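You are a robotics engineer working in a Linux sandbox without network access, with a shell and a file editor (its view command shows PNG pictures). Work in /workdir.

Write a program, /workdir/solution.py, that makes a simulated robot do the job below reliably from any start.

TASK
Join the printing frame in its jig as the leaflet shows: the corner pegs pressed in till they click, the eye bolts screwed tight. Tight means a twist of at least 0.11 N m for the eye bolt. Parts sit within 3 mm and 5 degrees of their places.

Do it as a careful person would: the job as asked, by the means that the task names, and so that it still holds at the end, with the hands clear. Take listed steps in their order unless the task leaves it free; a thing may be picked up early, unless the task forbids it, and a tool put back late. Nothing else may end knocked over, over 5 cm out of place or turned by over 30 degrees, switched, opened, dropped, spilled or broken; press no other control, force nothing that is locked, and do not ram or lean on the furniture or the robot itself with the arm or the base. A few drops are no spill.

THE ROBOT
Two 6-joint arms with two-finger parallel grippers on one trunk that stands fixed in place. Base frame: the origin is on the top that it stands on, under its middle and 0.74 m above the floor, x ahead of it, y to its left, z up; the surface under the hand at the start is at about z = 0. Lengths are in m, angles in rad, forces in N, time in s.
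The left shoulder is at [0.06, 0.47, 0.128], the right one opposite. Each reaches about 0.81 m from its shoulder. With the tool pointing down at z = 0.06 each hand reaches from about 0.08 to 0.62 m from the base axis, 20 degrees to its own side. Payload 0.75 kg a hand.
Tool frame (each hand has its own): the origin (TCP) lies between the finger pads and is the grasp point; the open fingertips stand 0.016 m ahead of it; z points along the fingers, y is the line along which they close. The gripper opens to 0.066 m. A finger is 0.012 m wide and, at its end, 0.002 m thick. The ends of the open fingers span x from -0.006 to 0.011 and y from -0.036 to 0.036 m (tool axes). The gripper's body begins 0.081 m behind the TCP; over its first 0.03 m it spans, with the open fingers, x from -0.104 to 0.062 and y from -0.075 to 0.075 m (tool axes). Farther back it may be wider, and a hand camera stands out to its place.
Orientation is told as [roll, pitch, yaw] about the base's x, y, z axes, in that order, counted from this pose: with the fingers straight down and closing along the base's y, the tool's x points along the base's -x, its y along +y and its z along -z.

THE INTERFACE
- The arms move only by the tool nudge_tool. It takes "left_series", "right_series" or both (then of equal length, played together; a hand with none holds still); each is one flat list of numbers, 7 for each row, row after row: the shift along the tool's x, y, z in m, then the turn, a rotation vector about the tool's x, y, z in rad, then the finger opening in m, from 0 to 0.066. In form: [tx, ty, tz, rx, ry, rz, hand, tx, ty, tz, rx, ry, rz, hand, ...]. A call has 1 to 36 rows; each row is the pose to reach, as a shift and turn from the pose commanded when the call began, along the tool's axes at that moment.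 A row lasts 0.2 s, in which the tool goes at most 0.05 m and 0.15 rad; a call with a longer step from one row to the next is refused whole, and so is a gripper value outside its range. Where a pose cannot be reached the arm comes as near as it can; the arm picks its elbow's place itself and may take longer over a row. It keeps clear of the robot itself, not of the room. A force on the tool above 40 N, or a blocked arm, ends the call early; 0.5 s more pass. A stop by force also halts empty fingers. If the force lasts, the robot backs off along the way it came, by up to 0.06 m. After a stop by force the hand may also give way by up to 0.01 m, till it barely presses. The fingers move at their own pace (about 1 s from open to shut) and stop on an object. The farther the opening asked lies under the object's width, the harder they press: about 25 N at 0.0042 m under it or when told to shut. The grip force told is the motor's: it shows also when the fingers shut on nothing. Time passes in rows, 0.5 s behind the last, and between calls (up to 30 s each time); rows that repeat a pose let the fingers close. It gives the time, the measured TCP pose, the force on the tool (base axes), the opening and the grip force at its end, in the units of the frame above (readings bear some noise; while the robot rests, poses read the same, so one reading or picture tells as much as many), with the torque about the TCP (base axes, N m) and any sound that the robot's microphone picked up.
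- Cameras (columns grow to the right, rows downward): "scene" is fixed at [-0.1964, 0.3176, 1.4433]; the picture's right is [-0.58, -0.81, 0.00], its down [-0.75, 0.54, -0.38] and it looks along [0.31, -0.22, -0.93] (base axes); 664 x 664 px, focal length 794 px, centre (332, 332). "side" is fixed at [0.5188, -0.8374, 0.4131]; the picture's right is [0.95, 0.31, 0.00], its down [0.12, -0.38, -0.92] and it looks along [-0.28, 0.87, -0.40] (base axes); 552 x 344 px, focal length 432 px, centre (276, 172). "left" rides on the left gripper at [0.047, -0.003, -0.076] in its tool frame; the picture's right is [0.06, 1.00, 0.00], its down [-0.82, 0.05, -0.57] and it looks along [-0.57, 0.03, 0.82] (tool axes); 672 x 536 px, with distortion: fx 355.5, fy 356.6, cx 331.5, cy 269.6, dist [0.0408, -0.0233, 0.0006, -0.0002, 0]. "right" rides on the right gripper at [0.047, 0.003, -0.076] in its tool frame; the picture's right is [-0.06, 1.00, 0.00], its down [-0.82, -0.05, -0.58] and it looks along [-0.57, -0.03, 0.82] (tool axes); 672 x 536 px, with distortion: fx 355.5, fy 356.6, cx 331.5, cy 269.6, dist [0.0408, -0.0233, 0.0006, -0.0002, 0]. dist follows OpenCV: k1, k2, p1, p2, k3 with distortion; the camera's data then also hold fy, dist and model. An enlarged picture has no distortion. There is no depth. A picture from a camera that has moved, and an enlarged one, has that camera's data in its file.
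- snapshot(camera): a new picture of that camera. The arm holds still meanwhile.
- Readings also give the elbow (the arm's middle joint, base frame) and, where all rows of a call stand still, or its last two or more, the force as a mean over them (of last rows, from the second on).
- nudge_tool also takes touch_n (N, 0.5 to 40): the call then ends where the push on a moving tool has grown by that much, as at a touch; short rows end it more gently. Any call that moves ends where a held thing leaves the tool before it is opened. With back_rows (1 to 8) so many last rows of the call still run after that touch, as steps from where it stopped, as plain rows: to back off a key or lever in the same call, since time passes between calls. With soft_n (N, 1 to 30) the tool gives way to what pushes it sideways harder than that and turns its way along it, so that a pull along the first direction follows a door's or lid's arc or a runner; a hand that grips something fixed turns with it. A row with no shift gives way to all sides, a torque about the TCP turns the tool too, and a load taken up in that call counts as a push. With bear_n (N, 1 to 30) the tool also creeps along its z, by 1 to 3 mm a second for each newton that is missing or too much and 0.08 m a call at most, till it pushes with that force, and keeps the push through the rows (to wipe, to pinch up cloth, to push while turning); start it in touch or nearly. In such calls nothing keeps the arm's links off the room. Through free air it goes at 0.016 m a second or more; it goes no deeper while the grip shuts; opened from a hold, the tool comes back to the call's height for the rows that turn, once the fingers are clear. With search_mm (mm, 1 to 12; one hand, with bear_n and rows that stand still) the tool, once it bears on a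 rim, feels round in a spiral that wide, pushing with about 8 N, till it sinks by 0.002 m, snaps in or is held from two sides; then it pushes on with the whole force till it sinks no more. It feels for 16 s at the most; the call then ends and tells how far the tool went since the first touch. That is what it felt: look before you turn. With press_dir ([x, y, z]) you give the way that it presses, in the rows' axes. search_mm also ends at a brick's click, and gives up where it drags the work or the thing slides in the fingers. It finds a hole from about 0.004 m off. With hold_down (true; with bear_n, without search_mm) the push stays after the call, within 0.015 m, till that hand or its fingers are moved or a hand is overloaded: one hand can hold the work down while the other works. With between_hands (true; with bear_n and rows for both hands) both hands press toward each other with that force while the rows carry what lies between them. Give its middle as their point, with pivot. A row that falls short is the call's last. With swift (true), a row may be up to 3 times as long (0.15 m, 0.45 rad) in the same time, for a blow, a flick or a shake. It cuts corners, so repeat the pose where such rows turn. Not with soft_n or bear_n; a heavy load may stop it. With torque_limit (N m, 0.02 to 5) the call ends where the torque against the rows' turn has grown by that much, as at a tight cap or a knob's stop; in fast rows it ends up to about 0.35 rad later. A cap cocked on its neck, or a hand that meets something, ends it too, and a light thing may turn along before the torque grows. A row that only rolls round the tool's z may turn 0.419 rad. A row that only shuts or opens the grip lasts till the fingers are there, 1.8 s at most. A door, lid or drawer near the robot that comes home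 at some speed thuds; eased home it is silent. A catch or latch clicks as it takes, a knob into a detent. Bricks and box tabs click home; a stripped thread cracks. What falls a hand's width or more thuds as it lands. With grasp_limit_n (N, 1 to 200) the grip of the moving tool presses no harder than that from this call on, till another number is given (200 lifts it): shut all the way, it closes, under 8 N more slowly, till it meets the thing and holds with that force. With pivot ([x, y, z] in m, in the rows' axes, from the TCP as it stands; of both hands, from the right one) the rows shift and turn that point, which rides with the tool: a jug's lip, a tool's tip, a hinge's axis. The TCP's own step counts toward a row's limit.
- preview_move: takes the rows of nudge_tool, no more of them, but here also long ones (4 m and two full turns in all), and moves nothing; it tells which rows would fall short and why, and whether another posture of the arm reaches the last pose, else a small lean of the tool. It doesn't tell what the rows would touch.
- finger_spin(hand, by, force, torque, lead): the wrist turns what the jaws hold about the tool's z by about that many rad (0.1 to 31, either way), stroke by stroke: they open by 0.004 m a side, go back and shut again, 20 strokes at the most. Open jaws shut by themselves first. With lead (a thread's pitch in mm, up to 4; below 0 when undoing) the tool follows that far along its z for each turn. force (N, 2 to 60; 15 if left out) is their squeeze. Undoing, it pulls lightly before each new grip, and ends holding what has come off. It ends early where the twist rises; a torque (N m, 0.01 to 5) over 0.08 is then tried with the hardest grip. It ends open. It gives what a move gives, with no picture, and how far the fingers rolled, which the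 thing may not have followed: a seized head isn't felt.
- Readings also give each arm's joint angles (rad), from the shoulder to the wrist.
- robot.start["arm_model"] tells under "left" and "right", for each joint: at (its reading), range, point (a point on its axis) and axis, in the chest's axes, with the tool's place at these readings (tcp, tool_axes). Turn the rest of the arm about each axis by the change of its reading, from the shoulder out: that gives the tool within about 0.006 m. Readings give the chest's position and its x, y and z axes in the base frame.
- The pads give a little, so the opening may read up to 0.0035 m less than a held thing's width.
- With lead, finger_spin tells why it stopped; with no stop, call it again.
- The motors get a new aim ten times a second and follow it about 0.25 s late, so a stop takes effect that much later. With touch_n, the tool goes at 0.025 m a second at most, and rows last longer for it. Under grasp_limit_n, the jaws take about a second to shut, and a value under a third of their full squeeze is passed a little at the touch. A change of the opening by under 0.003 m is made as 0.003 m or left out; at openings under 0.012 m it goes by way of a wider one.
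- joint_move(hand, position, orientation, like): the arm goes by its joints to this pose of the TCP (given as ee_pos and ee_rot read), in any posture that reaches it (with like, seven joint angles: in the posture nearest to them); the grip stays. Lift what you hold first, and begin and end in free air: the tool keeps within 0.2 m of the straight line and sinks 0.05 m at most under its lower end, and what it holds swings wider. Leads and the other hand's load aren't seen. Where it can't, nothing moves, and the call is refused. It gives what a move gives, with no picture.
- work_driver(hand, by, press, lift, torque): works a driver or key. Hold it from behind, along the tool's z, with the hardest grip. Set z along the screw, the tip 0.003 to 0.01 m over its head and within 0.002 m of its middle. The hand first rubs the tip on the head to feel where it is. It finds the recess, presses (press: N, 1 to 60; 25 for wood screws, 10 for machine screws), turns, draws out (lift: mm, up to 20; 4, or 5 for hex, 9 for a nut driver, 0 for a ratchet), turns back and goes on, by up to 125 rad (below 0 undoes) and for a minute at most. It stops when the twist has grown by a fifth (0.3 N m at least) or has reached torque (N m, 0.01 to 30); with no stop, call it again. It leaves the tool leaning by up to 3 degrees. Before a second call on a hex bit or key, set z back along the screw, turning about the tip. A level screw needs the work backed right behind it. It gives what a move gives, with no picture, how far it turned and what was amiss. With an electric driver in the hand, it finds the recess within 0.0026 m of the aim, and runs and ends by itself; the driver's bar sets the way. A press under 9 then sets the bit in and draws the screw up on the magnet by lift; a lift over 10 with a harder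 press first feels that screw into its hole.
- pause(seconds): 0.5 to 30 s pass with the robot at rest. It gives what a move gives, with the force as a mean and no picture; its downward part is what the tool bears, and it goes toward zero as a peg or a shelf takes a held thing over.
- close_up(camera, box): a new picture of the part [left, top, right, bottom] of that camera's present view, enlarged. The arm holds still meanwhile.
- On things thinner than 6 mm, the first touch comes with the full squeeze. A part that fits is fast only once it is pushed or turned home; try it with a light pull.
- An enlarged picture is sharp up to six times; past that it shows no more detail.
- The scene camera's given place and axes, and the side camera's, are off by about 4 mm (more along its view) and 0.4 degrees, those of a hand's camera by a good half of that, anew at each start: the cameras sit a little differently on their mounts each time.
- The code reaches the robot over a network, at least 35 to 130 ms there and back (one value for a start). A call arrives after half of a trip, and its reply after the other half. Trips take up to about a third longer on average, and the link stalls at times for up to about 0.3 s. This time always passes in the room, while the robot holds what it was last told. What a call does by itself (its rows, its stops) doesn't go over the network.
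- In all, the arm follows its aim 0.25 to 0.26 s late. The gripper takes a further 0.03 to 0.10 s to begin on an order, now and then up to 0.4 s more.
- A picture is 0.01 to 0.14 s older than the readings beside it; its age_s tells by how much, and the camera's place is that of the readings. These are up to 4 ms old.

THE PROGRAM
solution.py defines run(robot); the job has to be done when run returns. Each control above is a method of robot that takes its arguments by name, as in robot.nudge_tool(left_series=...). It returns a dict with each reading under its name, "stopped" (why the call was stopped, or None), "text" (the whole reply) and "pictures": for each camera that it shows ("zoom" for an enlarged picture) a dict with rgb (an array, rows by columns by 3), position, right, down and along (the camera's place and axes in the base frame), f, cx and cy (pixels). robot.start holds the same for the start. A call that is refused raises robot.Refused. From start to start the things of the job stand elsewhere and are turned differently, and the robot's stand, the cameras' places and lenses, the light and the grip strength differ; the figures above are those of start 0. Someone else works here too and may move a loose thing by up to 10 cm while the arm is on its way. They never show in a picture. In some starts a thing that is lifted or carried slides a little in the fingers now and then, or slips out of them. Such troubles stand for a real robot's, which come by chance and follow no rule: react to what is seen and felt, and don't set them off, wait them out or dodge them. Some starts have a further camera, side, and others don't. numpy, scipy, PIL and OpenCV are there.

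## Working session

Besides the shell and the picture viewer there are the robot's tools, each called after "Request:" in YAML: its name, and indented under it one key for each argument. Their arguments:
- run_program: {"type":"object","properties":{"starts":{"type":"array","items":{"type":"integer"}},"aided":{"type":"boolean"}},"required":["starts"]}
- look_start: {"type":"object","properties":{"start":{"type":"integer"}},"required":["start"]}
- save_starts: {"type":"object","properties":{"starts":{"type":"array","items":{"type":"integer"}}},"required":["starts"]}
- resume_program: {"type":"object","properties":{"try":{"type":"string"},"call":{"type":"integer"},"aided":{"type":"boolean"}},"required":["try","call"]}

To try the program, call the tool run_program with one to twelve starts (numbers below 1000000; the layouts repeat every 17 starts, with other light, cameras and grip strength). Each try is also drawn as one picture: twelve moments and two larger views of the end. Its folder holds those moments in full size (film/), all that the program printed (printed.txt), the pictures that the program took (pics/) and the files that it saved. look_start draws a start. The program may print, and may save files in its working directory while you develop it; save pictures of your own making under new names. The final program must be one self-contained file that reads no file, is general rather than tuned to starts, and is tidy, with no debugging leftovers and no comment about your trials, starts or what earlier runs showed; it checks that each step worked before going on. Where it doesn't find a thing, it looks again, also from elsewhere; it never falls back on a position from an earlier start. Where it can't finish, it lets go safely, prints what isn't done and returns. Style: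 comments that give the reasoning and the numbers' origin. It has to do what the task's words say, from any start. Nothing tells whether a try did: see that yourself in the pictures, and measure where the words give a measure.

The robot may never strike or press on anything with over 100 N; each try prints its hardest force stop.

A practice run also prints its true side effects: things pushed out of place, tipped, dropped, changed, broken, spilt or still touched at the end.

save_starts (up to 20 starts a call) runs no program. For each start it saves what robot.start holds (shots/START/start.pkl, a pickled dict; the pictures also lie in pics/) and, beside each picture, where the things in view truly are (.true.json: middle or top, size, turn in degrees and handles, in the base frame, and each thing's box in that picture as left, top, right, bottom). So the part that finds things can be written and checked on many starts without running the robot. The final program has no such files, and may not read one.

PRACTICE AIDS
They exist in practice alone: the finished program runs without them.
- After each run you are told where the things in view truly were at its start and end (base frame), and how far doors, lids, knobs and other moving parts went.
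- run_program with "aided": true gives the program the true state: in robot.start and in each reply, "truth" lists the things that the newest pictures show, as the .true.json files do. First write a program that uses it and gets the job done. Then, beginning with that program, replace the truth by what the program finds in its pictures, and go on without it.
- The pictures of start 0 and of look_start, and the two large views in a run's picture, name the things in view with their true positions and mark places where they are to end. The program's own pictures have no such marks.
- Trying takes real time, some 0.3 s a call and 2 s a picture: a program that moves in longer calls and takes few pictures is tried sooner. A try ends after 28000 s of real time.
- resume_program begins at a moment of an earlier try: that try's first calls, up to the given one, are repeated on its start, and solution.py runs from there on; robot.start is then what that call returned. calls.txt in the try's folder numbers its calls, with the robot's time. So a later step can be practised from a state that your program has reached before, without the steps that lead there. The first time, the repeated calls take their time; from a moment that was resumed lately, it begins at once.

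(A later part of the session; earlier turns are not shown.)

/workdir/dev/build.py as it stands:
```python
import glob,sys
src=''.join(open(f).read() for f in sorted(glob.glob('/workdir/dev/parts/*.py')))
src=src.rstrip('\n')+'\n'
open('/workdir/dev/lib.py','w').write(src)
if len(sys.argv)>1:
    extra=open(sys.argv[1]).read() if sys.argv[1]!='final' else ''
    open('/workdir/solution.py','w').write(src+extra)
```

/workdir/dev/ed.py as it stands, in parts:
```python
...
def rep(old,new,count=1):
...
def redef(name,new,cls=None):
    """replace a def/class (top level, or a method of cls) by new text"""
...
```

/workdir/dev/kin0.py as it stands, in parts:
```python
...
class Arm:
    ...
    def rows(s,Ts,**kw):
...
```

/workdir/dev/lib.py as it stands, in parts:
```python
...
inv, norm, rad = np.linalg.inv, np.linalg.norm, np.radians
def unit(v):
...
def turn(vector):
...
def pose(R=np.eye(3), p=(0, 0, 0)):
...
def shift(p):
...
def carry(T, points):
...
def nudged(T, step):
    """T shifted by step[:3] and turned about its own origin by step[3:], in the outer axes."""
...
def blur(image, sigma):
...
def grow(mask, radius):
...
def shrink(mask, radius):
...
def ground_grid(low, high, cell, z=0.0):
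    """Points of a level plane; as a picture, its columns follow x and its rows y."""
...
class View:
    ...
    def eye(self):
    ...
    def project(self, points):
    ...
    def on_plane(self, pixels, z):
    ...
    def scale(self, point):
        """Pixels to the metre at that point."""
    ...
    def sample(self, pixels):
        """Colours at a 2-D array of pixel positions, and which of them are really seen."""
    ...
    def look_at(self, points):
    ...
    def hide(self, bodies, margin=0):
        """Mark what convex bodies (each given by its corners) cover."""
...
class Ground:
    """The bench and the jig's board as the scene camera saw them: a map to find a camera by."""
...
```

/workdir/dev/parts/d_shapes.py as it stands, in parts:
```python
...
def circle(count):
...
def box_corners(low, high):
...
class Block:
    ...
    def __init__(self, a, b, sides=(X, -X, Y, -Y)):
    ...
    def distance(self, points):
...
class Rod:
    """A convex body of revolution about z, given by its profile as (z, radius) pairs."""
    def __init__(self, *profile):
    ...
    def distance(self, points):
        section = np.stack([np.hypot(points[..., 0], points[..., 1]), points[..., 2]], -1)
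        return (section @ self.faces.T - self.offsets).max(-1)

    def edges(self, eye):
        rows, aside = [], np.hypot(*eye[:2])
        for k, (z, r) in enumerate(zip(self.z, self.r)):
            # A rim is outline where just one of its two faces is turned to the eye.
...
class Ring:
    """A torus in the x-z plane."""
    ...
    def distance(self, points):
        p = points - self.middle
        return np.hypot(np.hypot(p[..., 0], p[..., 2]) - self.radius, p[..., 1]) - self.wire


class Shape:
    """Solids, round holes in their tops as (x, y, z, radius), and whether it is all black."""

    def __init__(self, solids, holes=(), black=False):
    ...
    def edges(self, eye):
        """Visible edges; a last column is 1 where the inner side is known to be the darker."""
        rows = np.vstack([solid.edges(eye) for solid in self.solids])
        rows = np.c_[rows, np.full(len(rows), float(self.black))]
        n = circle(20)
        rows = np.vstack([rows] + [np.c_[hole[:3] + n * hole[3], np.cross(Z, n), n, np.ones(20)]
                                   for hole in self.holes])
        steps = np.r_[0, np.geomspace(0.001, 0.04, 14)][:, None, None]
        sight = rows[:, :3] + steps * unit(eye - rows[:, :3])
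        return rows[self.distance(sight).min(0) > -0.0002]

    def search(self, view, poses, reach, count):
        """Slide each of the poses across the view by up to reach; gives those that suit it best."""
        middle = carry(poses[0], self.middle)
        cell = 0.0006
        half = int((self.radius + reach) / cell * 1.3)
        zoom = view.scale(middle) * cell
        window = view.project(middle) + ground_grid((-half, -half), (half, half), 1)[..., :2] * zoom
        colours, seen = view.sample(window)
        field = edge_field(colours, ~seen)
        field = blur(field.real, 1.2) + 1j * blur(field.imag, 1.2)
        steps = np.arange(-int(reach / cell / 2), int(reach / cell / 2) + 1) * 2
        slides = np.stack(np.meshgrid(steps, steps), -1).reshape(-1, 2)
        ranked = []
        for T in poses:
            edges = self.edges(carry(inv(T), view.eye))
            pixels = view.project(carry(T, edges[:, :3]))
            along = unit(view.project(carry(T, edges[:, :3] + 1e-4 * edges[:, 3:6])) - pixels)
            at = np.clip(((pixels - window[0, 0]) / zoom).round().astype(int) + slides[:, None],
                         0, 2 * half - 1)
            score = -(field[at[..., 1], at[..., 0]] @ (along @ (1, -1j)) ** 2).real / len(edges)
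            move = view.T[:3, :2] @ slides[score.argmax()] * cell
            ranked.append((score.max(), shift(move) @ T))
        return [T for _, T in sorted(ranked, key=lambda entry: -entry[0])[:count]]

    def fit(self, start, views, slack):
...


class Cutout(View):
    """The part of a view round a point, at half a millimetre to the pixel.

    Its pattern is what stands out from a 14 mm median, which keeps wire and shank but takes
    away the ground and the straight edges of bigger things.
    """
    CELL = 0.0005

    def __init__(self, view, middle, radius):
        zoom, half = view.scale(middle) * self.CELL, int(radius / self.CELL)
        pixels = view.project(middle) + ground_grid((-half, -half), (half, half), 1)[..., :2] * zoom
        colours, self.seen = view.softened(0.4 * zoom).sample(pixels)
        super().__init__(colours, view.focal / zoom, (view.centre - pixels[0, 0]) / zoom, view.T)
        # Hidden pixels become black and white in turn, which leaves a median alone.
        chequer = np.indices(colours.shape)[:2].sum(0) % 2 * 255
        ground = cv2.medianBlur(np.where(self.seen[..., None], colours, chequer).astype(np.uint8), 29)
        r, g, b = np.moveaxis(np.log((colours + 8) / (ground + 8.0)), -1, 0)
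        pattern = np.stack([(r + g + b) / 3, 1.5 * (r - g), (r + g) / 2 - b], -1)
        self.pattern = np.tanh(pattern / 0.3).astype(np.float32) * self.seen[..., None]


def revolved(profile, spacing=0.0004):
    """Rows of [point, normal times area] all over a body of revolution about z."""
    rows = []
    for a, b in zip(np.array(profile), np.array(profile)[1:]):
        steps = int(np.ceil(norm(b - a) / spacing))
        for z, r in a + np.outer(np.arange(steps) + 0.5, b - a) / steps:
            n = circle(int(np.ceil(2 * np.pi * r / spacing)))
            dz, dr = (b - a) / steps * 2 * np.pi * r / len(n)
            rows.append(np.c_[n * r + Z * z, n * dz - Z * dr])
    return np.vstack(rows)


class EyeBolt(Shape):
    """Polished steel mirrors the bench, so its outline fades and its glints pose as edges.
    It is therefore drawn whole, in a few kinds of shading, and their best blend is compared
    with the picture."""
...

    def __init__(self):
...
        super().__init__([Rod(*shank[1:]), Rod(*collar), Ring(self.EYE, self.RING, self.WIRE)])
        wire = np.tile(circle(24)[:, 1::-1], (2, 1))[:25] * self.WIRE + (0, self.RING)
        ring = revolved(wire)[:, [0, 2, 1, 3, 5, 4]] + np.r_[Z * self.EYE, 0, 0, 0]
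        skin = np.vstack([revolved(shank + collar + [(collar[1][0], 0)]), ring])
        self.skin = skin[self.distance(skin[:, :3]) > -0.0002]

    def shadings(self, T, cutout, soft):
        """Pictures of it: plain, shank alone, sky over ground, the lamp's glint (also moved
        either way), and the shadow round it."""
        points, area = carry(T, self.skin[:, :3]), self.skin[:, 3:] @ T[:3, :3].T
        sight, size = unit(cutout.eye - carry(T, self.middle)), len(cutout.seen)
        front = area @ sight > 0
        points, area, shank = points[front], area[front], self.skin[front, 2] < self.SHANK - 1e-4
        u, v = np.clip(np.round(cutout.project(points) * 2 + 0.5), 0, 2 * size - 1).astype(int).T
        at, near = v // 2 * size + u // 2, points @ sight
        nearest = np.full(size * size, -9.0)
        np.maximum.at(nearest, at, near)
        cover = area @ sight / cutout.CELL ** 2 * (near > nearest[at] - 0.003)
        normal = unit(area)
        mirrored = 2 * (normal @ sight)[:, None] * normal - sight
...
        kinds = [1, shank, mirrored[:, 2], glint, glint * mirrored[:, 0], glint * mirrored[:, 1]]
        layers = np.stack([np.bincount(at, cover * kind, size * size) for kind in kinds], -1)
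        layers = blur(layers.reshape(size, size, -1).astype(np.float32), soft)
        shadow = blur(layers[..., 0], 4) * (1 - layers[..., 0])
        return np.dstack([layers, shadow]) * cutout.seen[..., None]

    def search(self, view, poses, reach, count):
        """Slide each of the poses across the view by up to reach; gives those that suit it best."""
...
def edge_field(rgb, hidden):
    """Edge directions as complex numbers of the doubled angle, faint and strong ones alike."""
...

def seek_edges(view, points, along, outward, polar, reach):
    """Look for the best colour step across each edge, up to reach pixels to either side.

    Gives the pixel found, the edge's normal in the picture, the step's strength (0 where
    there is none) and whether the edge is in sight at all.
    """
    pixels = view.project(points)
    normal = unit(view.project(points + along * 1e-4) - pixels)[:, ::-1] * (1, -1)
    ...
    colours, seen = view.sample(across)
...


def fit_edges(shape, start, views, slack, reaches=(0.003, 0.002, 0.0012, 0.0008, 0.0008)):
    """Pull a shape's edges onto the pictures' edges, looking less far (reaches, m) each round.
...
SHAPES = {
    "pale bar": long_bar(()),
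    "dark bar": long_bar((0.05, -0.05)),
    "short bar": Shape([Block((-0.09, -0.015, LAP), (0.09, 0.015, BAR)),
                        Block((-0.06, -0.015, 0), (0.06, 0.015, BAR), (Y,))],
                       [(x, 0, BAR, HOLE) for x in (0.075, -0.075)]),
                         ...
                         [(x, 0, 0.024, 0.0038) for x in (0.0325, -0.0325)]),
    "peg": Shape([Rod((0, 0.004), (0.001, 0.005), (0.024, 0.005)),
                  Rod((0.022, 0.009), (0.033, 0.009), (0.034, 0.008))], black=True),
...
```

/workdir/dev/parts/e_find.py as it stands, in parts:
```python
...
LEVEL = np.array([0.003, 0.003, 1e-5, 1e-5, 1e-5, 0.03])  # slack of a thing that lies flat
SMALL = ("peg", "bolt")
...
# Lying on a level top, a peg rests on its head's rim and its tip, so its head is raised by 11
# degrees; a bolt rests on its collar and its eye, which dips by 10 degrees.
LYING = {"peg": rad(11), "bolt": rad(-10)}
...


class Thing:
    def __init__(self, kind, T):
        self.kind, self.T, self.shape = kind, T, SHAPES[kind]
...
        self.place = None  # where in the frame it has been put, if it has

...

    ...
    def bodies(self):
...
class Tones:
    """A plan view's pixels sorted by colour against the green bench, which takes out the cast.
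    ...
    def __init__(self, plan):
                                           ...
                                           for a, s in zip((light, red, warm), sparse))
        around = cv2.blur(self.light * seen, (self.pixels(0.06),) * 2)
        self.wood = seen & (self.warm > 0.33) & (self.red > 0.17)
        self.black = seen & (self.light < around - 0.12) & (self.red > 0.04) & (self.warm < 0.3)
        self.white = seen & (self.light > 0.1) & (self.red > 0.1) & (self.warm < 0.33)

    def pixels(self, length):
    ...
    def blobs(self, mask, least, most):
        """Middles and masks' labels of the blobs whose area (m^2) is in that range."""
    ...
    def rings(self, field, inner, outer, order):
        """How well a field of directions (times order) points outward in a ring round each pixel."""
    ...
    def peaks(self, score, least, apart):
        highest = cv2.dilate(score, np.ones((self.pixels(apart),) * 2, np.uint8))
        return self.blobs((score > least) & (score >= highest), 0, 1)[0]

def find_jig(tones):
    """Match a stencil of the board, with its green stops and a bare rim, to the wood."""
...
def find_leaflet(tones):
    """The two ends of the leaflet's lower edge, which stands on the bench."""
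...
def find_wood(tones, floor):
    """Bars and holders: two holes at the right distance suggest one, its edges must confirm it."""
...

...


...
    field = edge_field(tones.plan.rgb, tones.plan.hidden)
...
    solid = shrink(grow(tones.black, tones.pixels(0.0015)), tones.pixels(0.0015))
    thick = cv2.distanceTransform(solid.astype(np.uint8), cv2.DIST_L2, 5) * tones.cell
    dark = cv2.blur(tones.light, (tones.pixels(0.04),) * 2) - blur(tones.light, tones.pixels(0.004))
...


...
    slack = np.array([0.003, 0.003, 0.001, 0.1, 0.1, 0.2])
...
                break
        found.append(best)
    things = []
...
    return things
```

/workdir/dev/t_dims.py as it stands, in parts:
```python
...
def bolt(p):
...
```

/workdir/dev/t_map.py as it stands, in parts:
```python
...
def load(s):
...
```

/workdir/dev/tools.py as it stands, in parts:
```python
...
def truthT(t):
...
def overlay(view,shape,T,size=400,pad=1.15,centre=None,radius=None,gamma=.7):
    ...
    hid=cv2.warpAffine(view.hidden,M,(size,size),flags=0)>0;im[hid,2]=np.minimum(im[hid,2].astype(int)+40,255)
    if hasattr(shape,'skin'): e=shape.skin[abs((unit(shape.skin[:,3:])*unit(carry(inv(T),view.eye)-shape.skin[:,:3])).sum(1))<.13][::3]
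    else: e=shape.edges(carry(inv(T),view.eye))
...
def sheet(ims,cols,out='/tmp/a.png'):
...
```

```bash
cd /workdir/dev; cat > /tmp/e.py <<'E'
from ed import *
import re,textwrap
rep("SHANK, EYE, RING, WIRE = 0.014, 0.032, 0.0112, 0.0028","SHANK, EYE, RING, WIRE = 0.0135, 0.0317, 0.0112, 0.0029")
rep('''    def __init__(self, rs=0.0025, rc=0.007, rt=0.0045, hc=0.005):
        shank = [(0, 0), (0, rs), (self.SHANK, rs)]
        collar = [(self.SHANK, rc), (self.SHANK + hc, rt)]''','''    def __init__(self):
        shank = [(0, 0), (0, 0.0025), (self.SHANK, 0.0025)]
        collar = [(self.SHANK, 0.0074), (0.0193, 0.0054)]''')
rep("mirrored @ self.LAMP","mirrored[:, 2]")
rep("\n    LAMP = Z\n","\n")
redef('small_spots','''
def small_spots(tones):
    """Where a bolt may be (a ring of edges: its eye) or a peg (a thick black spot: its head)."""
    field = edge_field(tones.plan.rgb, tones.plan.hidden)
    eyes = tones.peaks(tones.rings(field, 0.0075, 0.015, 2), 0.2, 0.03)
    solid = shrink(grow(tones.black, tones.pixels(0.0015)), tones.pixels(0.0015))
    thick = cv2.distanceTransform(solid.astype(np.uint8), cv2.DIST_L2, 5) * tones.cell
    dark = cv2.blur(tones.light, (tones.pixels(0.04),) * 2) - blur(tones.light, tones.pixels(0.004))
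    heads = tones.peaks(blur(thick, 1.5) * (dark > 0.08), 0.004, 0.024)
    return [("bolt", spot) for spot in eyes] + [("peg", spot) for spot in heads]
''')
redef('lying','''
def lying(kind, head, yaw, rise=0.0, roll=0.0):
    """Pose of a peg or bolt on its side, its head toward yaw, raised by rise more than usual."""
    R = turn(Z * yaw) @ turn(-Y * (LYING[kind] + rise)) @ np.array([Y, Z, X]).T @ turn(Z * roll)
    return pose(R, head) @ shift(-Z * HEAD[kind])
''')
rep('''LYING = {"peg": rad(11), "bolt": rad(-10)}
''','''LYING = {"peg": rad(11), "bolt": rad(-10)}
HEAD = {"peg": 0.028, "bolt": EyeBolt.EYE}  # from the tip to the middle of the head or eye
HEAD_HEIGHT = {"peg": 0.010, "bolt": 0.0066}  # of that middle, as they lie
''')
redef('find_small','''
def find_small(tones, floor):
    """Pegs and bolts on their sides, also such as lean on something."""
    plan, found = tones.plan, []
    slack = np.array([0.003, 0.003, 0.001, 0.1, 0.1, 0.2])
    for kind, spot in small_spots(tones):
        shape, best = SHAPES[kind], Thing(kind, None)
        head = plan.on_plane(spot, floor(plan.on_plane(spot, 0.014)) + HEAD_HEIGHT[kind])
        for leans in ([(0, 0)], [(-0.5, 0), (0.4, 0)] + [(0.1, -0.4), (0.1, 0.4)] * (kind == "bolt")):
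            poses = [lying(kind, head, yaw, *lean) for yaw in rad(range(0, 360, 12)) for lean in leans]
            for T in shape.search(plan, poses, 0.005, 3):
                T, merit, sighted = shape.fit(T, [plan], slack)
                if merit * min(1, sighted / 0.8) > best.merit:
                    best.T, best.merit = T, merit * min(1, sighted / 0.8)
            if not 0.5 < best.merit / CLEAR[kind] < 1:
                break
        found.append(best)
    things = []
    for thing in sorted(found, key=lambda t: -t.merit / CLEAR[t.kind]):
        if (thing.merit > 0.5 * CLEAR[thing.kind]
                and all(norm(thing.middle - t.middle) > 0.018 for t in things)):
            things.append(thing)
    return things
''')
rep("        self.place = None  #","        self.merit = 0.0  # how well its shape suited the pictures\n        self.place = None  #")
rep('SMALL = ("peg", "bolt")\n','SMALL = ("peg", "bolt")\nCLEAR = {"peg": 0.8, "bolt": 0.55}  # the merit of a fit that leaves no doubt\n')
# move fit_shape, best_poses and edge_field into the shapes' part, as methods
d=open('parts/d_shapes.py').read();e=open('parts/e_find.py').read()
def cut(s,name):
    m=re.search(r'^def %s\b.*?(?=\n\n\n)'%name,s,re.S|re.M);return s[:m.start()]+s[m.end()+3:],m.group(0)
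e,bp=cut(e,'best_poses');e,ef=cut(e,'edge_field')
bp=textwrap.indent(bp.replace('def best_poses(shape,','def search(self,').replace('shape.','self.'),'    ')
fit='''    def fit(self, start, views, slack):
        return fit_edges(self, start, views, slack)
'''
d=d.replace('''        return rows[self.distance(sight).min(0) > -0.0002]
''','''        return rows[self.distance(sight).min(0) > -0.0002]

'''+bp+'\n\n'+fit).replace('def seek_edges(',ef+'\n\n\ndef seek_edges(')
open('parts/d_shapes.py','w').write(d.replace('fit_shape','fit_edges'));open('parts/e_find.py','w').write(e.replace('fit_shape','fit_edges'))
E
./py /tmp/e.py; ./py build.py; sed -i 's/fit_shape/fit_edges/' t_loc.py
cat > t_find.py <<'E'
from tools import *
ims=[]
for s in map(int,sys.argv[2:]):
    plan,vs,fing,views,truth=load(s);t0=time.time()
    for y in (.47,-.47): plan.hide([np.vstack([circle(8)*.112+(.06,y,z) for z in(0,.02)]),np.vstack([circle(8)*.07+(.06,y,z) for z in(0,.15)])])
    plan.hide([box_corners((-.5,-1,0),(-.06,1,0)),box_corners((-.05,-.05,0),(.05,.05,.1))])
    tones=Tones(plan);jig=find_jig(tones);lf=find_leaflet(tones)
    floor=Ground(plan,jig).height
    t1=time.time();wood=find_wood(tones,floor);t2=time.time()
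    a,b=lf;back=np.cross(unit(b-a),Z)
    plan.hide([np.array([a,b,a+back*.193+Z*.265,b+back*.193+Z*.265])]);tones=Tones(plan)
    small=find_small(tones,floor);t3=time.time()
    tr=[Thing(*truthT(t)) for t in truth if truthT(t)[0]]
    near=lambda t,off=0:min([u for u in tr if u.kind==t.kind],key=lambda u:norm(u.middle+off-t.middle))
    off=np.median([t.middle-near(t).middle for t in wood],0)
    o=[]
    for t in small:
        u=near(t,off);d=norm((t.middle-u.middle-off)[:2]);o.append(t.kind[0]+'%.2f'%t.merit+('' if d<.004 else '?' if d<.02 else 'X'))
        if d>.004 and t.merit>.6*CLEAR[t.kind] or d<.02 and t.merit<.8*CLEAR[t.kind]: ims.append(cv2.putText(overlay(plan,t.shape,t.T,200,1.4),f'{s} {o[-1]}',(2,14),0,.5,(255,255,0)))
    for u in tr:
        if u.kind in SMALL and all(norm((t.middle-u.middle-off)[:2])>.02 for t in small if t.kind==u.kind): o.append('MISS'+u.kind);ims.append(cv2.putText(overlay(plan,u.shape,shift(off)@u.T,200,1.4),f'{s} miss',(2,14),0,.5,(255,255,0)))
    print(s,len(wood),*o,len(small_spots(tones)),'%.1f %.1f %.1f'%(t1-t0,t2-t1,t3-t2),flush=True)
if ims: sheet(ims[:32],8,f'/tmp/f{sys.argv[1]}.png')
E
(./py t_find.py 1 0 1 2 3 4 5 6 > /tmp/l1.txt 2>&1 & ./py t_find.py 2 7 8 9 10 11 12 13 14 > /tmp/l2.txt 2>&1; wait); cat /tmp/l1.txt /tmp/l2.txt; ./py mont.py /tmp/a.png 1 1600 /tmp/f1.png /tmp/f2.png
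```

```text
0 6 b0.72 p0.97 p0.89 p0.87 p0.79 b0.46 b0.39X p0.53X p0.47X b0.31X p0.44X b0.30X p0.42X b0.29X p0.42X p0.42X p0.41X p0.40X 64 1.1 2.6 44.0
1 6 b0.71 b0.68 p0.91 p0.90 p0.89 p0.78 b0.36X b0.36X b0.35X b0.35X b0.35X b0.33X b0.33X b0.32X b0.31X b0.30X 46 1.4 2.2 61.6
2 6 b0.68 p0.90 p0.84 p0.83 p0.65 b0.43X b0.39X p0.52X b0.35X b0.35X b0.33X b0.32X p0.46X b0.30X b0.28X MISSbolt 36 1.1 1.6 56.6
3 6 b0.74 p1.00 p1.00 p0.92 b0.40X b0.37X b0.34X p0.49 b0.34X b0.31X b0.31X b0.31X MISSbolt 41 1.1 2.3 45.8
4 6 b0.65 p0.87 b0.52 p0.69 p0.65 b0.42X b0.41X b0.40X b0.40X b0.39X b0.38X b0.37X b0.35X b0.34X b0.32X b0.32X b0.31X b0.30X MISSpeg 40 2.4 3.9 88.7
5 6 p0.96 b0.63 p0.91 p0.86 p0.76 b0.51 b0.36X b0.36X b0.35X b0.34X b0.32X b0.32X b0.31X p0.45X p0.44X b0.30X b0.30X b0.29X b0.29X 48 1.0 2.2 62.1
6 7 b0.69 p1.00 p1.00 p0.93 p0.91 b0.57 p0.65X b0.39X b0.38X b0.38X b0.37X b0.37X b0.34X b0.33X b0.33X b0.33X b0.32X b0.32X b0.31X b0.31X b0.31X p0.44X p0.41X 67 1.3 1.7 84.4
7 6 b0.74 b0.71 p1.00 p0.99 p0.90 p0.84 b0.39X b0.37X b0.35X b0.34X p0.44X b0.30X b0.30X b0.30X 42 1.2 1.6 56.1
8 6 b0.72 p0.93 b0.61 p0.89 b0.56X p0.75 p0.68X p0.54X b0.35X p0.51X p0.50 b0.30X p0.43X b0.29X b0.28X 38 1.9 3.1 44.1
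9 6 b0.73 p0.92 p0.92 p0.91 p0.89 b0.53 b0.40X b0.37X b0.36X b0.35X b0.35X b0.34X b0.32X b0.31X b0.28X 40 1.0 1.9 60.4
10 6 p0.93 b0.60 p0.77 p0.77 b0.51 b0.42X b0.42X b0.39X p0.55 b0.38X b0.35X p0.51X b0.34X b0.33X b0.32X p0.45X b0.31X p0.45X 46 1.1 1.7 74.9
11 6 b0.78 p0.92? p0.91 p0.89 p0.89 b0.60 b0.37X b0.36X b0.36X b0.35X b0.34X b0.33X b0.32X b0.32X b0.31X 36 1.1 1.9 54.6
12 6 p0.94 b0.60 p0.86 b0.53 p0.71 b0.46X b0.41X b0.38X b0.33X b0.33X b0.33X b0.32X b0.32X b0.31X b0.31X b0.29X p0.40X MISSpeg 53 1.7 2.9 54.2
13 6 b0.73 p0.91 p0.90 p0.88 p0.86 b0.58 b0.41X p0.49X b0.33X b0.32X b0.32X p0.46X p0.44X b0.30X p0.44X b0.29X b0.28X 53 1.1 2.0 54.4
14 6 b0.69 p0.98 p0.93 b0.60 p0.83 p0.73 b0.38X b0.38X b0.37X b0.35X b0.33X b0.33X b0.32X b0.31X 49 1.5 2.1 53.5
```

View /tmp/a.png

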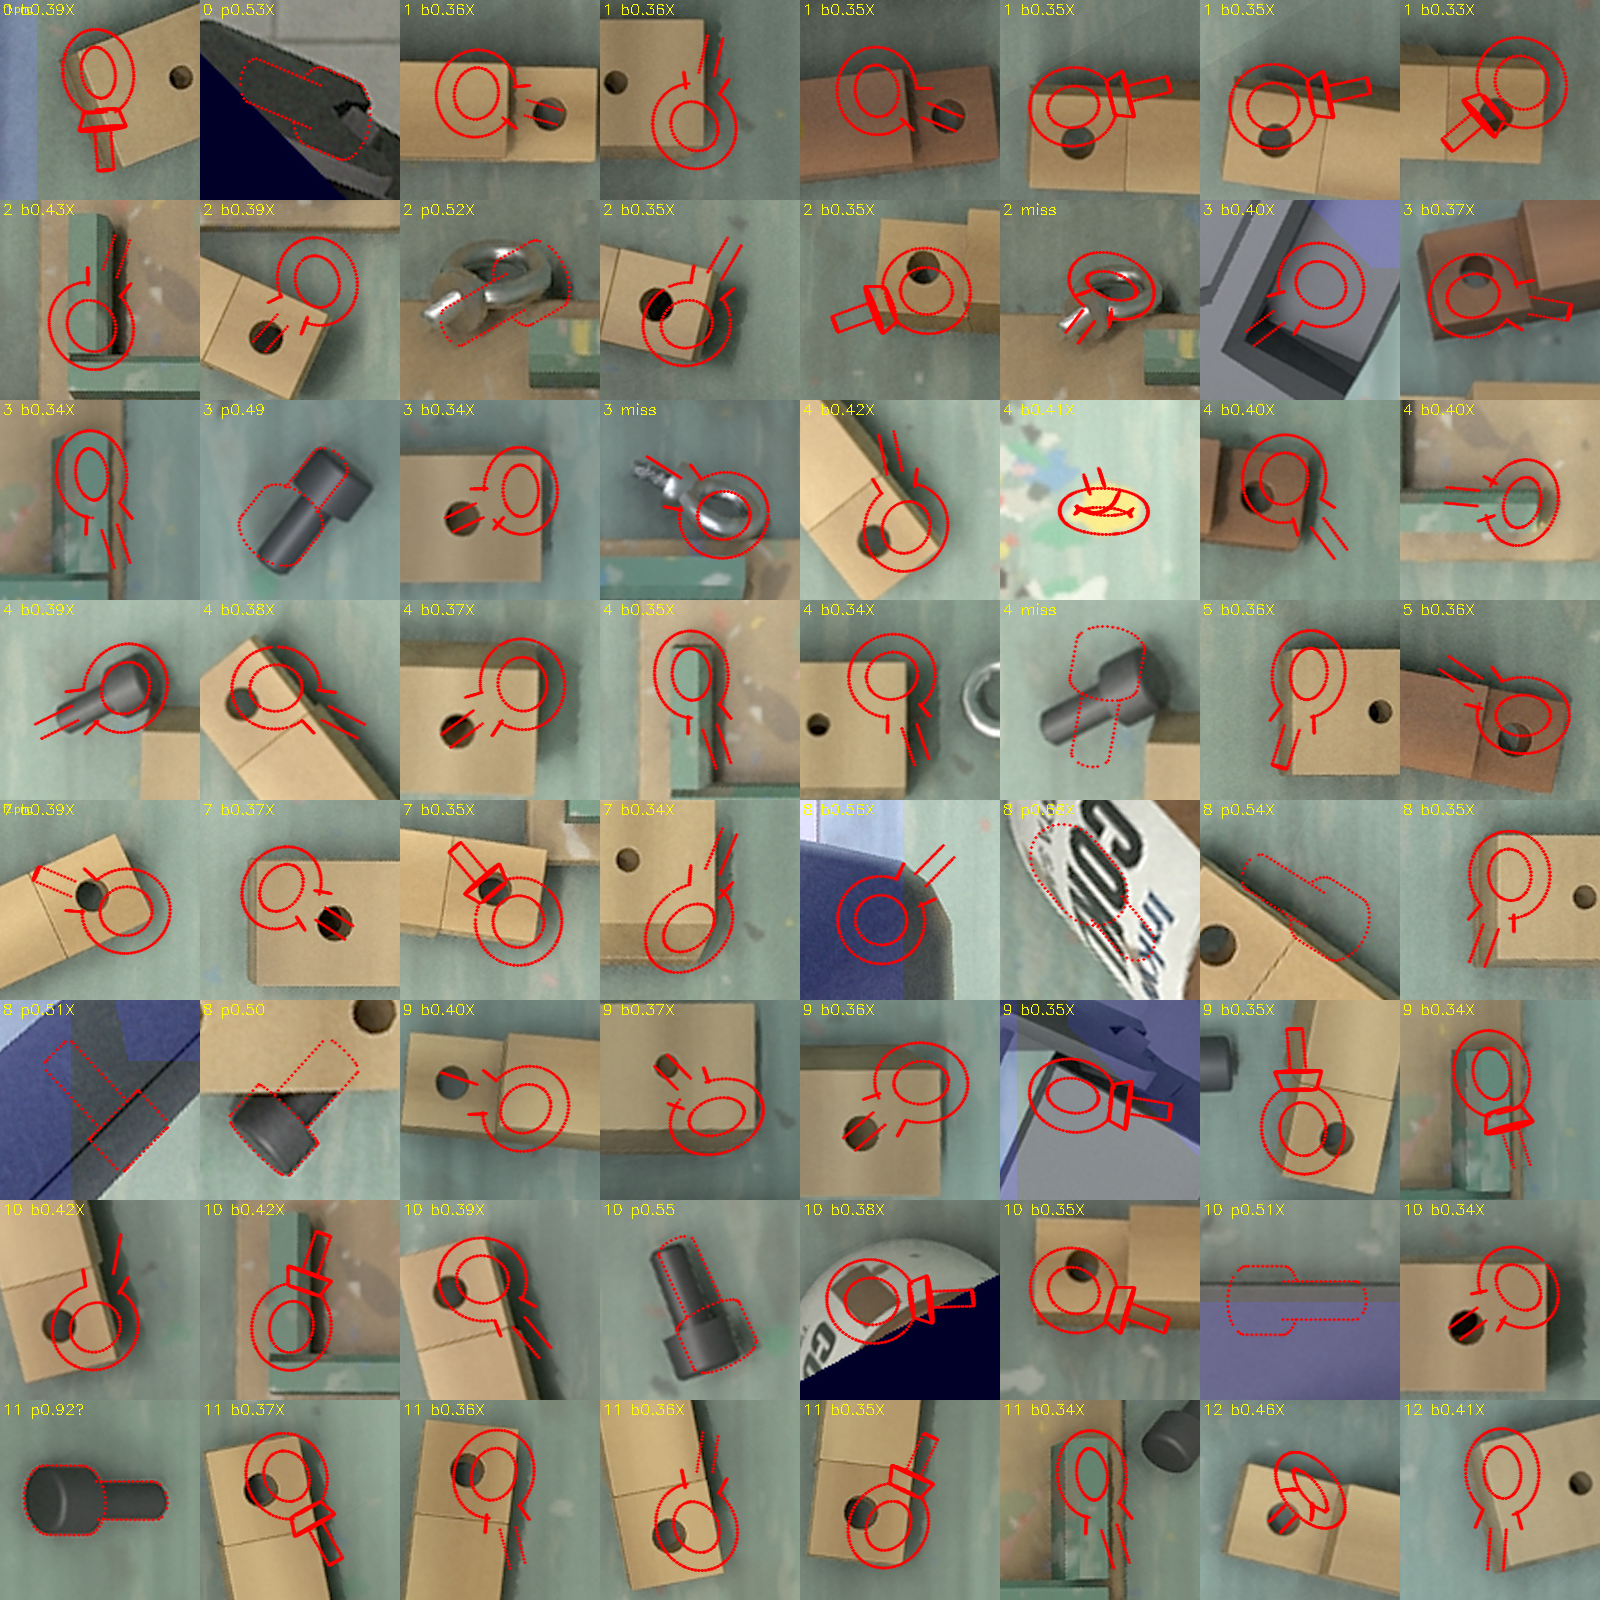

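```bash
cd /workdir/dev; cat > /tmp/e.py <<'E'
from ed import *
redef('search','','Shape')
redef('Cutout','''
class Cutout(View):
    """The part of a view round a point, resampled to cell metres a pixel.

    Its pattern is what stands out from a median of the given width: that keeps a narrower thing
    but takes away the ground and the straight edges of bigger ones.
    """

    def __init__(self, view, middle, radius, cell, width):
        self.cell, zoom, half = cell, view.scale(middle) * cell, int(radius / cell)
        pixels = view.project(middle) + ground_grid((-half, -half), (half, half), 1)[..., :2] * zoom
        self.seen = view.sample(pixels)[1]
        colours = np.mean([view.sample(pixels + 0.4 * zoom * way[:2])[0] for way in circle(4)], 0)
        super().__init__(colours, view.focal / zoom, (view.centre - pixels[0, 0]) / zoom, view.T)
        # Hidden pixels become black and white in turn, which leaves a median alone.
        chequer = np.indices(colours.shape)[:2].sum(0) % 2 * 255
        ground = cv2.medianBlur(np.where(self.seen[..., None], colours, chequer).astype(np.uint8),
                                int(width / cell) | 1)
        r, g, b = np.moveaxis(np.log((colours + 8) / (ground + 8.0)), -1, 0)
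        pattern = np.stack([(r + g + b) / 3, 1.5 * (r - g), (r + g) / 2 - b], -1)
        self.pattern = np.tanh(pattern / 0.3).astype(np.float32) * self.seen[..., None]
''')
redef('EyeBolt','''
class SmallPart(Shape):
    """A peg or a bolt. It may lie any way, so it is sought by drawing it whole, in a few kinds
    of shading, and comparing their best blend with the picture."""

    def __init__(self, solids, backdrop):
        super().__init__(solids, black=True)
        self.backdrop, self.skins = backdrop, {}
        for cell in (ROUGH, FINE):
            skin = np.vstack([solid.skin(0.8 * cell) for solid in solids])
            self.skins[cell] = skin[self.distance(skin[:, :3]) > -0.0002]

    def lying(self, head, yaw, rise=0.0, roll=0.0):
        """Its pose on its side, with its head toward yaw and raised by rise more than usual."""
        R = turn(Z * yaw) @ turn(-Y * (self.RISE + rise)) @ np.array([Y, Z, X]).T @ turn(Z * roll)
        return pose(R, head) @ shift(-Z * self.HEAD)

    def shadings(self, T, cutout, soft):
        """Pictures of it: plain, the shank alone, sky over ground, the ceiling lamp's glint
        (also moved either way), and the shadow round it."""
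        skin, size = self.skins[cutout.cell], len(cutout.seen)
        sight = unit(cutout.eye - carry(T, self.middle))
        skin = skin[skin[:, 3:] @ (sight @ T[:3, :3]) > 0]
        points, area, shank = carry(T, skin[:, :3]), skin[:, 3:] @ T[:3, :3].T, skin[:, 2] < self.SHANK
        u, v = np.clip(cutout.project(points).round(), 0, size - 1).astype(int).T
        at, near = v * size + u, points @ sight
        nearest = np.full(size * size, -np.inf)
        np.maximum.at(nearest, at, near)
        cover = area @ sight / cutout.cell ** 2 * (near > nearest[at] - 0.003)
        normal = unit(area)
        mirrored = 2 * (normal @ sight)[:, None] * normal - sight
        glint = (1 - 0.5 * shank) / (1 + np.exp((0.8 - mirrored[:, 2]) / 0.06))
        kinds = [1, shank, mirrored[:, 2], glint, glint * mirrored[:, 0], glint * mirrored[:, 1]]
        layers = np.stack([np.bincount(at, cover * kind, size * size) for kind in kinds], -1)
        layers = blur(layers.reshape(size, size, -1).astype(np.float32), soft)
        shadow = blur(layers[..., 0], 0.002 / cutout.cell) * (1 - layers[..., 0])
        return np.dstack([layers, shadow])

    def search(self, view, poses, reach, count):
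        """Slide each of the poses across the view by up to reach; gives those that suit it best."""
        cutout = Cutout(view, carry(poses[0], Z * self.HEAD), self.HEAD + 0.004 + reach, ROUGH,
                        self.backdrop)
        n, ranked = int(reach / ROUGH), []
        for T in poses:
            layers = self.shadings(T, cutout, 1)[n:-n, n:-n]
            table = layers.reshape(-1, layers.shape[2])
            whiten = inv(np.linalg.cholesky(table.T @ table + 2 * np.eye(table.shape[1]))).T
            score = sum(cv2.matchTemplate(channel, layer, cv2.TM_CCORR) ** 2
                        for layer in cv2.split((layers @ whiten).astype(np.float32))
                        for channel in cv2.split(cutout.pattern))
            _, best, _, at = cv2.minMaxLoc(score)
            ranked.append((best, shift(view.T[:3, :2] @ np.subtract(at, n) * ROUGH) @ T))
        return [T for _, T in sorted(ranked, key=lambda entry: -entry[0])[:count]]

    def find(self, views, head, leaning):
        """Its best pose with its head within a centimetre of that point, and that pose's merit."""
        poses = [self.lying(head, yaw, *lean) for yaw in rad(range(0, 360, 15))
                 for lean in (self.LEANS if leaning else [(0, 0)])]
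        slack = np.array([0.003, 0.003, 0.001, 0.07, 0.07, 0.2]) * (3 if leaning else 1)
        fits = [self.fit(T, views, slack) for view in views for T in self.search(view, poses, 0.01, 2)]
        return max(fits, key=lambda fit: fit[1])[:2]


class Peg(SmallPart):
    SHANK, HEAD, LENGTH, GRIP = 0.022, 0.028, 0.034, 0.018  # from its tip; the head's width
    RISE, HEAD_HEIGHT = rad(11), 0.010  # as it lies on its tip and its head's rim
    LEANS = [(-0.7, 0), (-0.35, 0), (0.4, 0), (-rad(101), 0)]

    def __init__(self):
        super().__init__([Rod((0, 0.004), (0.001, 0.0049), (0.024, 0.0049)),
                          Rod((0.022, 0.0089), (0.033, 0.0089), (0.034, 0.008))], 0.05)

    def fit(self, start, views, slack):
        """Black plastic has a crisp outline. A merit of 1 (80 % of it met) leaves no doubt."""
        T, met, sighted = fit_edges(self, start, views, slack)
        return T, met / 0.8 * min(1, sighted / 0.55), sighted


class EyeBolt(SmallPart):
    SHANK, HEAD, LENGTH, GRIP = 0.0135, 0.0317, 0.046, 0.028  # from its tip; the eye's width
    RISE, HEAD_HEIGHT = rad(-10), 0.0066  # as it lies on its collar and its eye
    LEANS = [(rise, roll) for rise in (-0.7, -0.3, 0.1, 0.5) for roll in (-1, -0.5, 0, 0.5, 1, 1.6)]

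    def __init__(self):
        super().__init__([Rod((0, 0.0025), (0.015, 0.0025)), Rod((0.0135, 0.0074), (0.0193, 0.0054)),
                          Ring(self.HEAD, 0.0112, 0.0029)], 0.015)

    def fit(self, start, views, slack):
        """Polished steel mirrors the bench, so its outline fades and its glints pose as edges:
        it is fitted by drawing, too. A merit of 1 (half the pattern explained) leaves no doubt."""
        basis = np.diag(slack) if np.ndim(slack) == 1 else np.asarray(slack)
        centred, back = start @ shift(self.middle), shift(-self.middle)
        cutouts = [Cutout(view, centred[:3, 3], 0.03, FINE, self.backdrop) for view in views]
        x = np.zeros(basis.shape[1])
        probes = np.diag(0.0004 / norm(basis.T * (1, 1, 1, 0.015, 0.015, 0.015), axis=1))
        for soft in (3, 3, 2, 2, 1.5, 1.2):
            information, pull, left, total = np.eye(len(x)), -x, 1e-9, 1e-9
            for cutout in cutouts:
                drawn = [self.shadings(nudged(centred, basis @ (x + step)) @ back, cutout, soft)
                         for step in (0 * x, *probes, *-probes)]
                near = grow(drawn[0][..., 0] > 0.2, 6) & cutout.seen
                layers, pattern = drawn[0][near], blur(cutout.pattern, soft - 0.5)[near]
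                solve = np.linalg.solve(layers.T @ layers + 2 * np.eye(layers.shape[1]), layers.T)
                blend = solve @ pattern
                miss = pattern - layers @ blend
                J = np.stack([(a[near] - b[near]) @ blend / (2 * size) for a, b, size
                              in zip(drawn[1:], drawn[1 + len(x):], probes.diagonal())])
                J = (J - 0.7 * layers @ (solve @ J)).reshape(len(x), -1)
                # The pattern is good to 0.2, and some 25 neighbouring pixels share their errors.
                w = 1 / (1 + (miss.ravel() / 0.3) ** 2) / (25 * 0.2 ** 2)
                information, pull = information + J * w @ J.T, pull + J * w @ miss.ravel()
                left, total = left + (miss ** 2 + 0.005).sum(), total + (pattern ** 2 + 0.005).sum()
            x += np.linalg.solve(information, pull)
        T = nudged(centred, basis @ x) @ back
        sighted = np.mean([view.look_at(carry(T, self.corners)[None])[1] for view in views])
        return T, (1 - left / total) / 0.5 * min(1, sighted / 0.65), sighted
''')
rep('def revolved(profile, spacing=0.0004):','def revolved(profile, spacing):')
rep('''        return (section @ self.faces.T - self.offsets).max(-1)
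''','''        return (section @ self.faces.T - self.offsets).max(-1)

    def skin(self, spacing):
        return revolved([(self.z[0], 0), *zip(self.z, self.r), (self.z[-1], 0)], spacing)
''')
rep('''self.radius, p[..., 1]) - self.wire
''','''self.radius, p[..., 1]) - self.wire

    def skin(self, spacing):
        section = circle(20)[np.r_[:20, 0], 1::-1] * self.wire + (0, self.radius)
        return revolved(section, spacing)[:, [0, 2, 1, 3, 5, 4]] + np.r_[self.middle, 0, 0, 0]
''')
rep('class Cutout(View):','ROUGH, FINE = 0.001, 0.0005  # pixel sizes for seeking and for fitting small parts\n\n\nclass Cutout(View):')
s=open('parts/d_shapes.py').read();a=s.index('    "peg": Shape([Rod');b=s.index('    "bolt": EyeBolt')
open('parts/d_shapes.py','w').write(s[:a]+'    "peg": Peg(),\n'+s[b:])
s=open('parts/e_find.py').read();a=s.index('CLEAR = ');b=s.index('\n\nclass Thing')
open('parts/e_find.py','w').write(s[:a]+s[b:])
redef('lying','')
redef('small_spots','''
def small_spots(tones):
    """Pixels where a bolt may be (a ring of edges: its eye), and where a peg or a bolt on edge
    may be (a dark spot that is greyer than its ground), the likeliest first."""
    plan, seen = tones.plan, tones.plan.hidden == 0
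    eyes = tones.rings(edge_field(plan.rgb, plan.hidden), 0.0075, 0.015, 2)
    chequer = np.indices(seen.shape).sum(0) % 2 * 255
    light = np.clip(128 + 60 * tones.light, 0, 255)
    ground = cv2.medianBlur(np.where(seen, light, chequer).astype(np.uint8), tones.pixels(0.05) | 1)
    odd = np.minimum(np.abs(light - ground) / 60, 0.7) * (tones.red > 0.03) * (tones.warm < 0.3) * seen
    return tones.peaks(eyes, 0.2, 0.03), tones.peaks(blur(odd, tones.pixels(0.006)), 0.08, 0.03)
''')
redef('find_small','''
def find_small(tones, floor, wanted):
    """Pegs and bolts on their sides; wanted tells how many of each. Doubtful ones come, too."""
    plan, found = tones.plan, []
    eyes, spots = small_spots(tones)
    for kind, pixels, leaning in (("bolt", eyes, False), ("peg", spots, False), ("bolt", spots, False),
                                  ("peg", spots, True), ("bolt", [*eyes[:2], *spots], True)):
        shape = SHAPES[kind]
        for pixel in pixels[:12]:
            sure = [t for t in found if t.merit > 1]
            head = plan.on_plane(pixel, floor(plan.on_plane(pixel, 0.014)) + shape.HEAD_HEIGHT)
            if (sum(t.kind == kind for t in sure) < wanted[kind]
                    and all(t.distance(head) > 0.01 for t in sure)):
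                found.append(Thing(kind, *shape.find([plan], head, leaning)))
    things = []
    for thing in sorted(found, key=lambda t: -t.merit):
        if thing.merit > 0.6 and all(norm(thing.middle - t.middle) > 0.018 for t in things):
            things.append(thing)
    return things
''')
rep("    def __init__(self, kind, T):\n","    def __init__(self, kind, T, merit=1.0):\n")
rep("self.merit = 0.0","self.merit = merit")
rep('''        return self.blobs((score > least) & (score >= highest), 0, 1)[0]''','''        rows, columns = np.nonzero((score > least) & (score >= highest))
        return np.c_[columns, rows][np.argsort(-score[rows, columns])]''')
rep('''        around = cv2.blur(self.light * seen, (self.pixels(0.06),) * 2)
''','')
rep('''        self.black = seen & (self.light < around - 0.12) & (self.red > 0.04) & (self.warm < 0.3)
''','')
s=open('tools.py').read().replace("hasattr(shape,'skin'): e=","isinstance(shape,EyeBolt): shape.skin=shape.skins[FINE];e=");open('tools.py','w').write(s)
s=open('t_find.py').read().replace("tones=Tones(plan)\n    small=find_small(tones,floor)","plan.hide(jig.bodies()[1:]+[b for t in wood for b in t.bodies()],1)\n    small=find_small(tones,floor,dict(peg=4,bolt=2))").replace('*CLEAR[t.kind]','').replace('merit<.8','merit<1');open('t_find.py','w').write(s)
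E
./py /tmp/e.py; ./py build.py; rm /tmp/f?.png
(./py t_find.py 1 0 1 2 3 4 5 6 > /tmp/l1.txt 2>&1 & ./py t_find.py 2 7 8 9 10 11 12 13 14 > /tmp/l2.txt 2>&1; wait); cat /tmp/l1.txt /tmp/l2.txt; ./py mont.py /tmp/a.png 1 1400 /tmp/f1.png /tmp/f2.png
```

```text
0 6 b1.43 b1.39 p1.21 p1.12 p1.11 p0.93 2 1.2 2.4 19.5
1 6 b1.42 b1.33 p1.12 p0.70 p0.67 MISSpeg 2 1.2 3.4 22.0
2 6 b1.33 b1.30X p1.14 p1.13 p1.01 b0.90X p0.88 p0.61X MISSbolt 2 1.7 1.5 21.7
3 6 b1.51 p1.25 p1.25 p1.17 p1.15 b1.02X b0.60X MISSbolt 2 1.2 2.2 8.0
4 7 b1.26 p1.09 b1.06 p0.96 p0.70X p0.63X p0.61 MISSpeg 2 1.2 3.0 26.3
5 6 b1.25 p1.23 p1.15 b1.12X p0.86 b0.78 p0.70 2 1.3 2.2 17.9
6 7 b1.38 p1.25 p1.24 p1.17 p1.14 b1.12 2 1.0 1.6 3.8
7 6 b1.48 b1.41 p1.25 p1.25 p1.13 p1.08 2 1.3 1.6 4.1
8 7 b1.44 b1.22 p1.16 p1.15 p0.91 p0.80 2 1.0 3.2 21.2
9 6 b1.44 b1.21 p1.16 p1.15 p1.14 p1.10 2 1.1 2.9 3.9
10 6 b1.17 p1.16 b1.01 p1.00 p0.97? p0.95 2 1.2 1.5 18.6
11 6 b1.59 b1.19 p1.15? p1.14 p1.12 p1.11 2 1.8 2.4 3.7
12 6 b1.24 p1.21 b1.19 p1.08 MISSpeg MISSpeg 2 1.0 2.6 19.7
13 6 b1.52 b1.19 p1.17 p1.16 p1.14 p1.12 2 1.8 3.2 5.7
14 6 b1.35 p1.23 b1.18 p1.16 p1.13 p1.13 2 1.2 2.0 7.9
```

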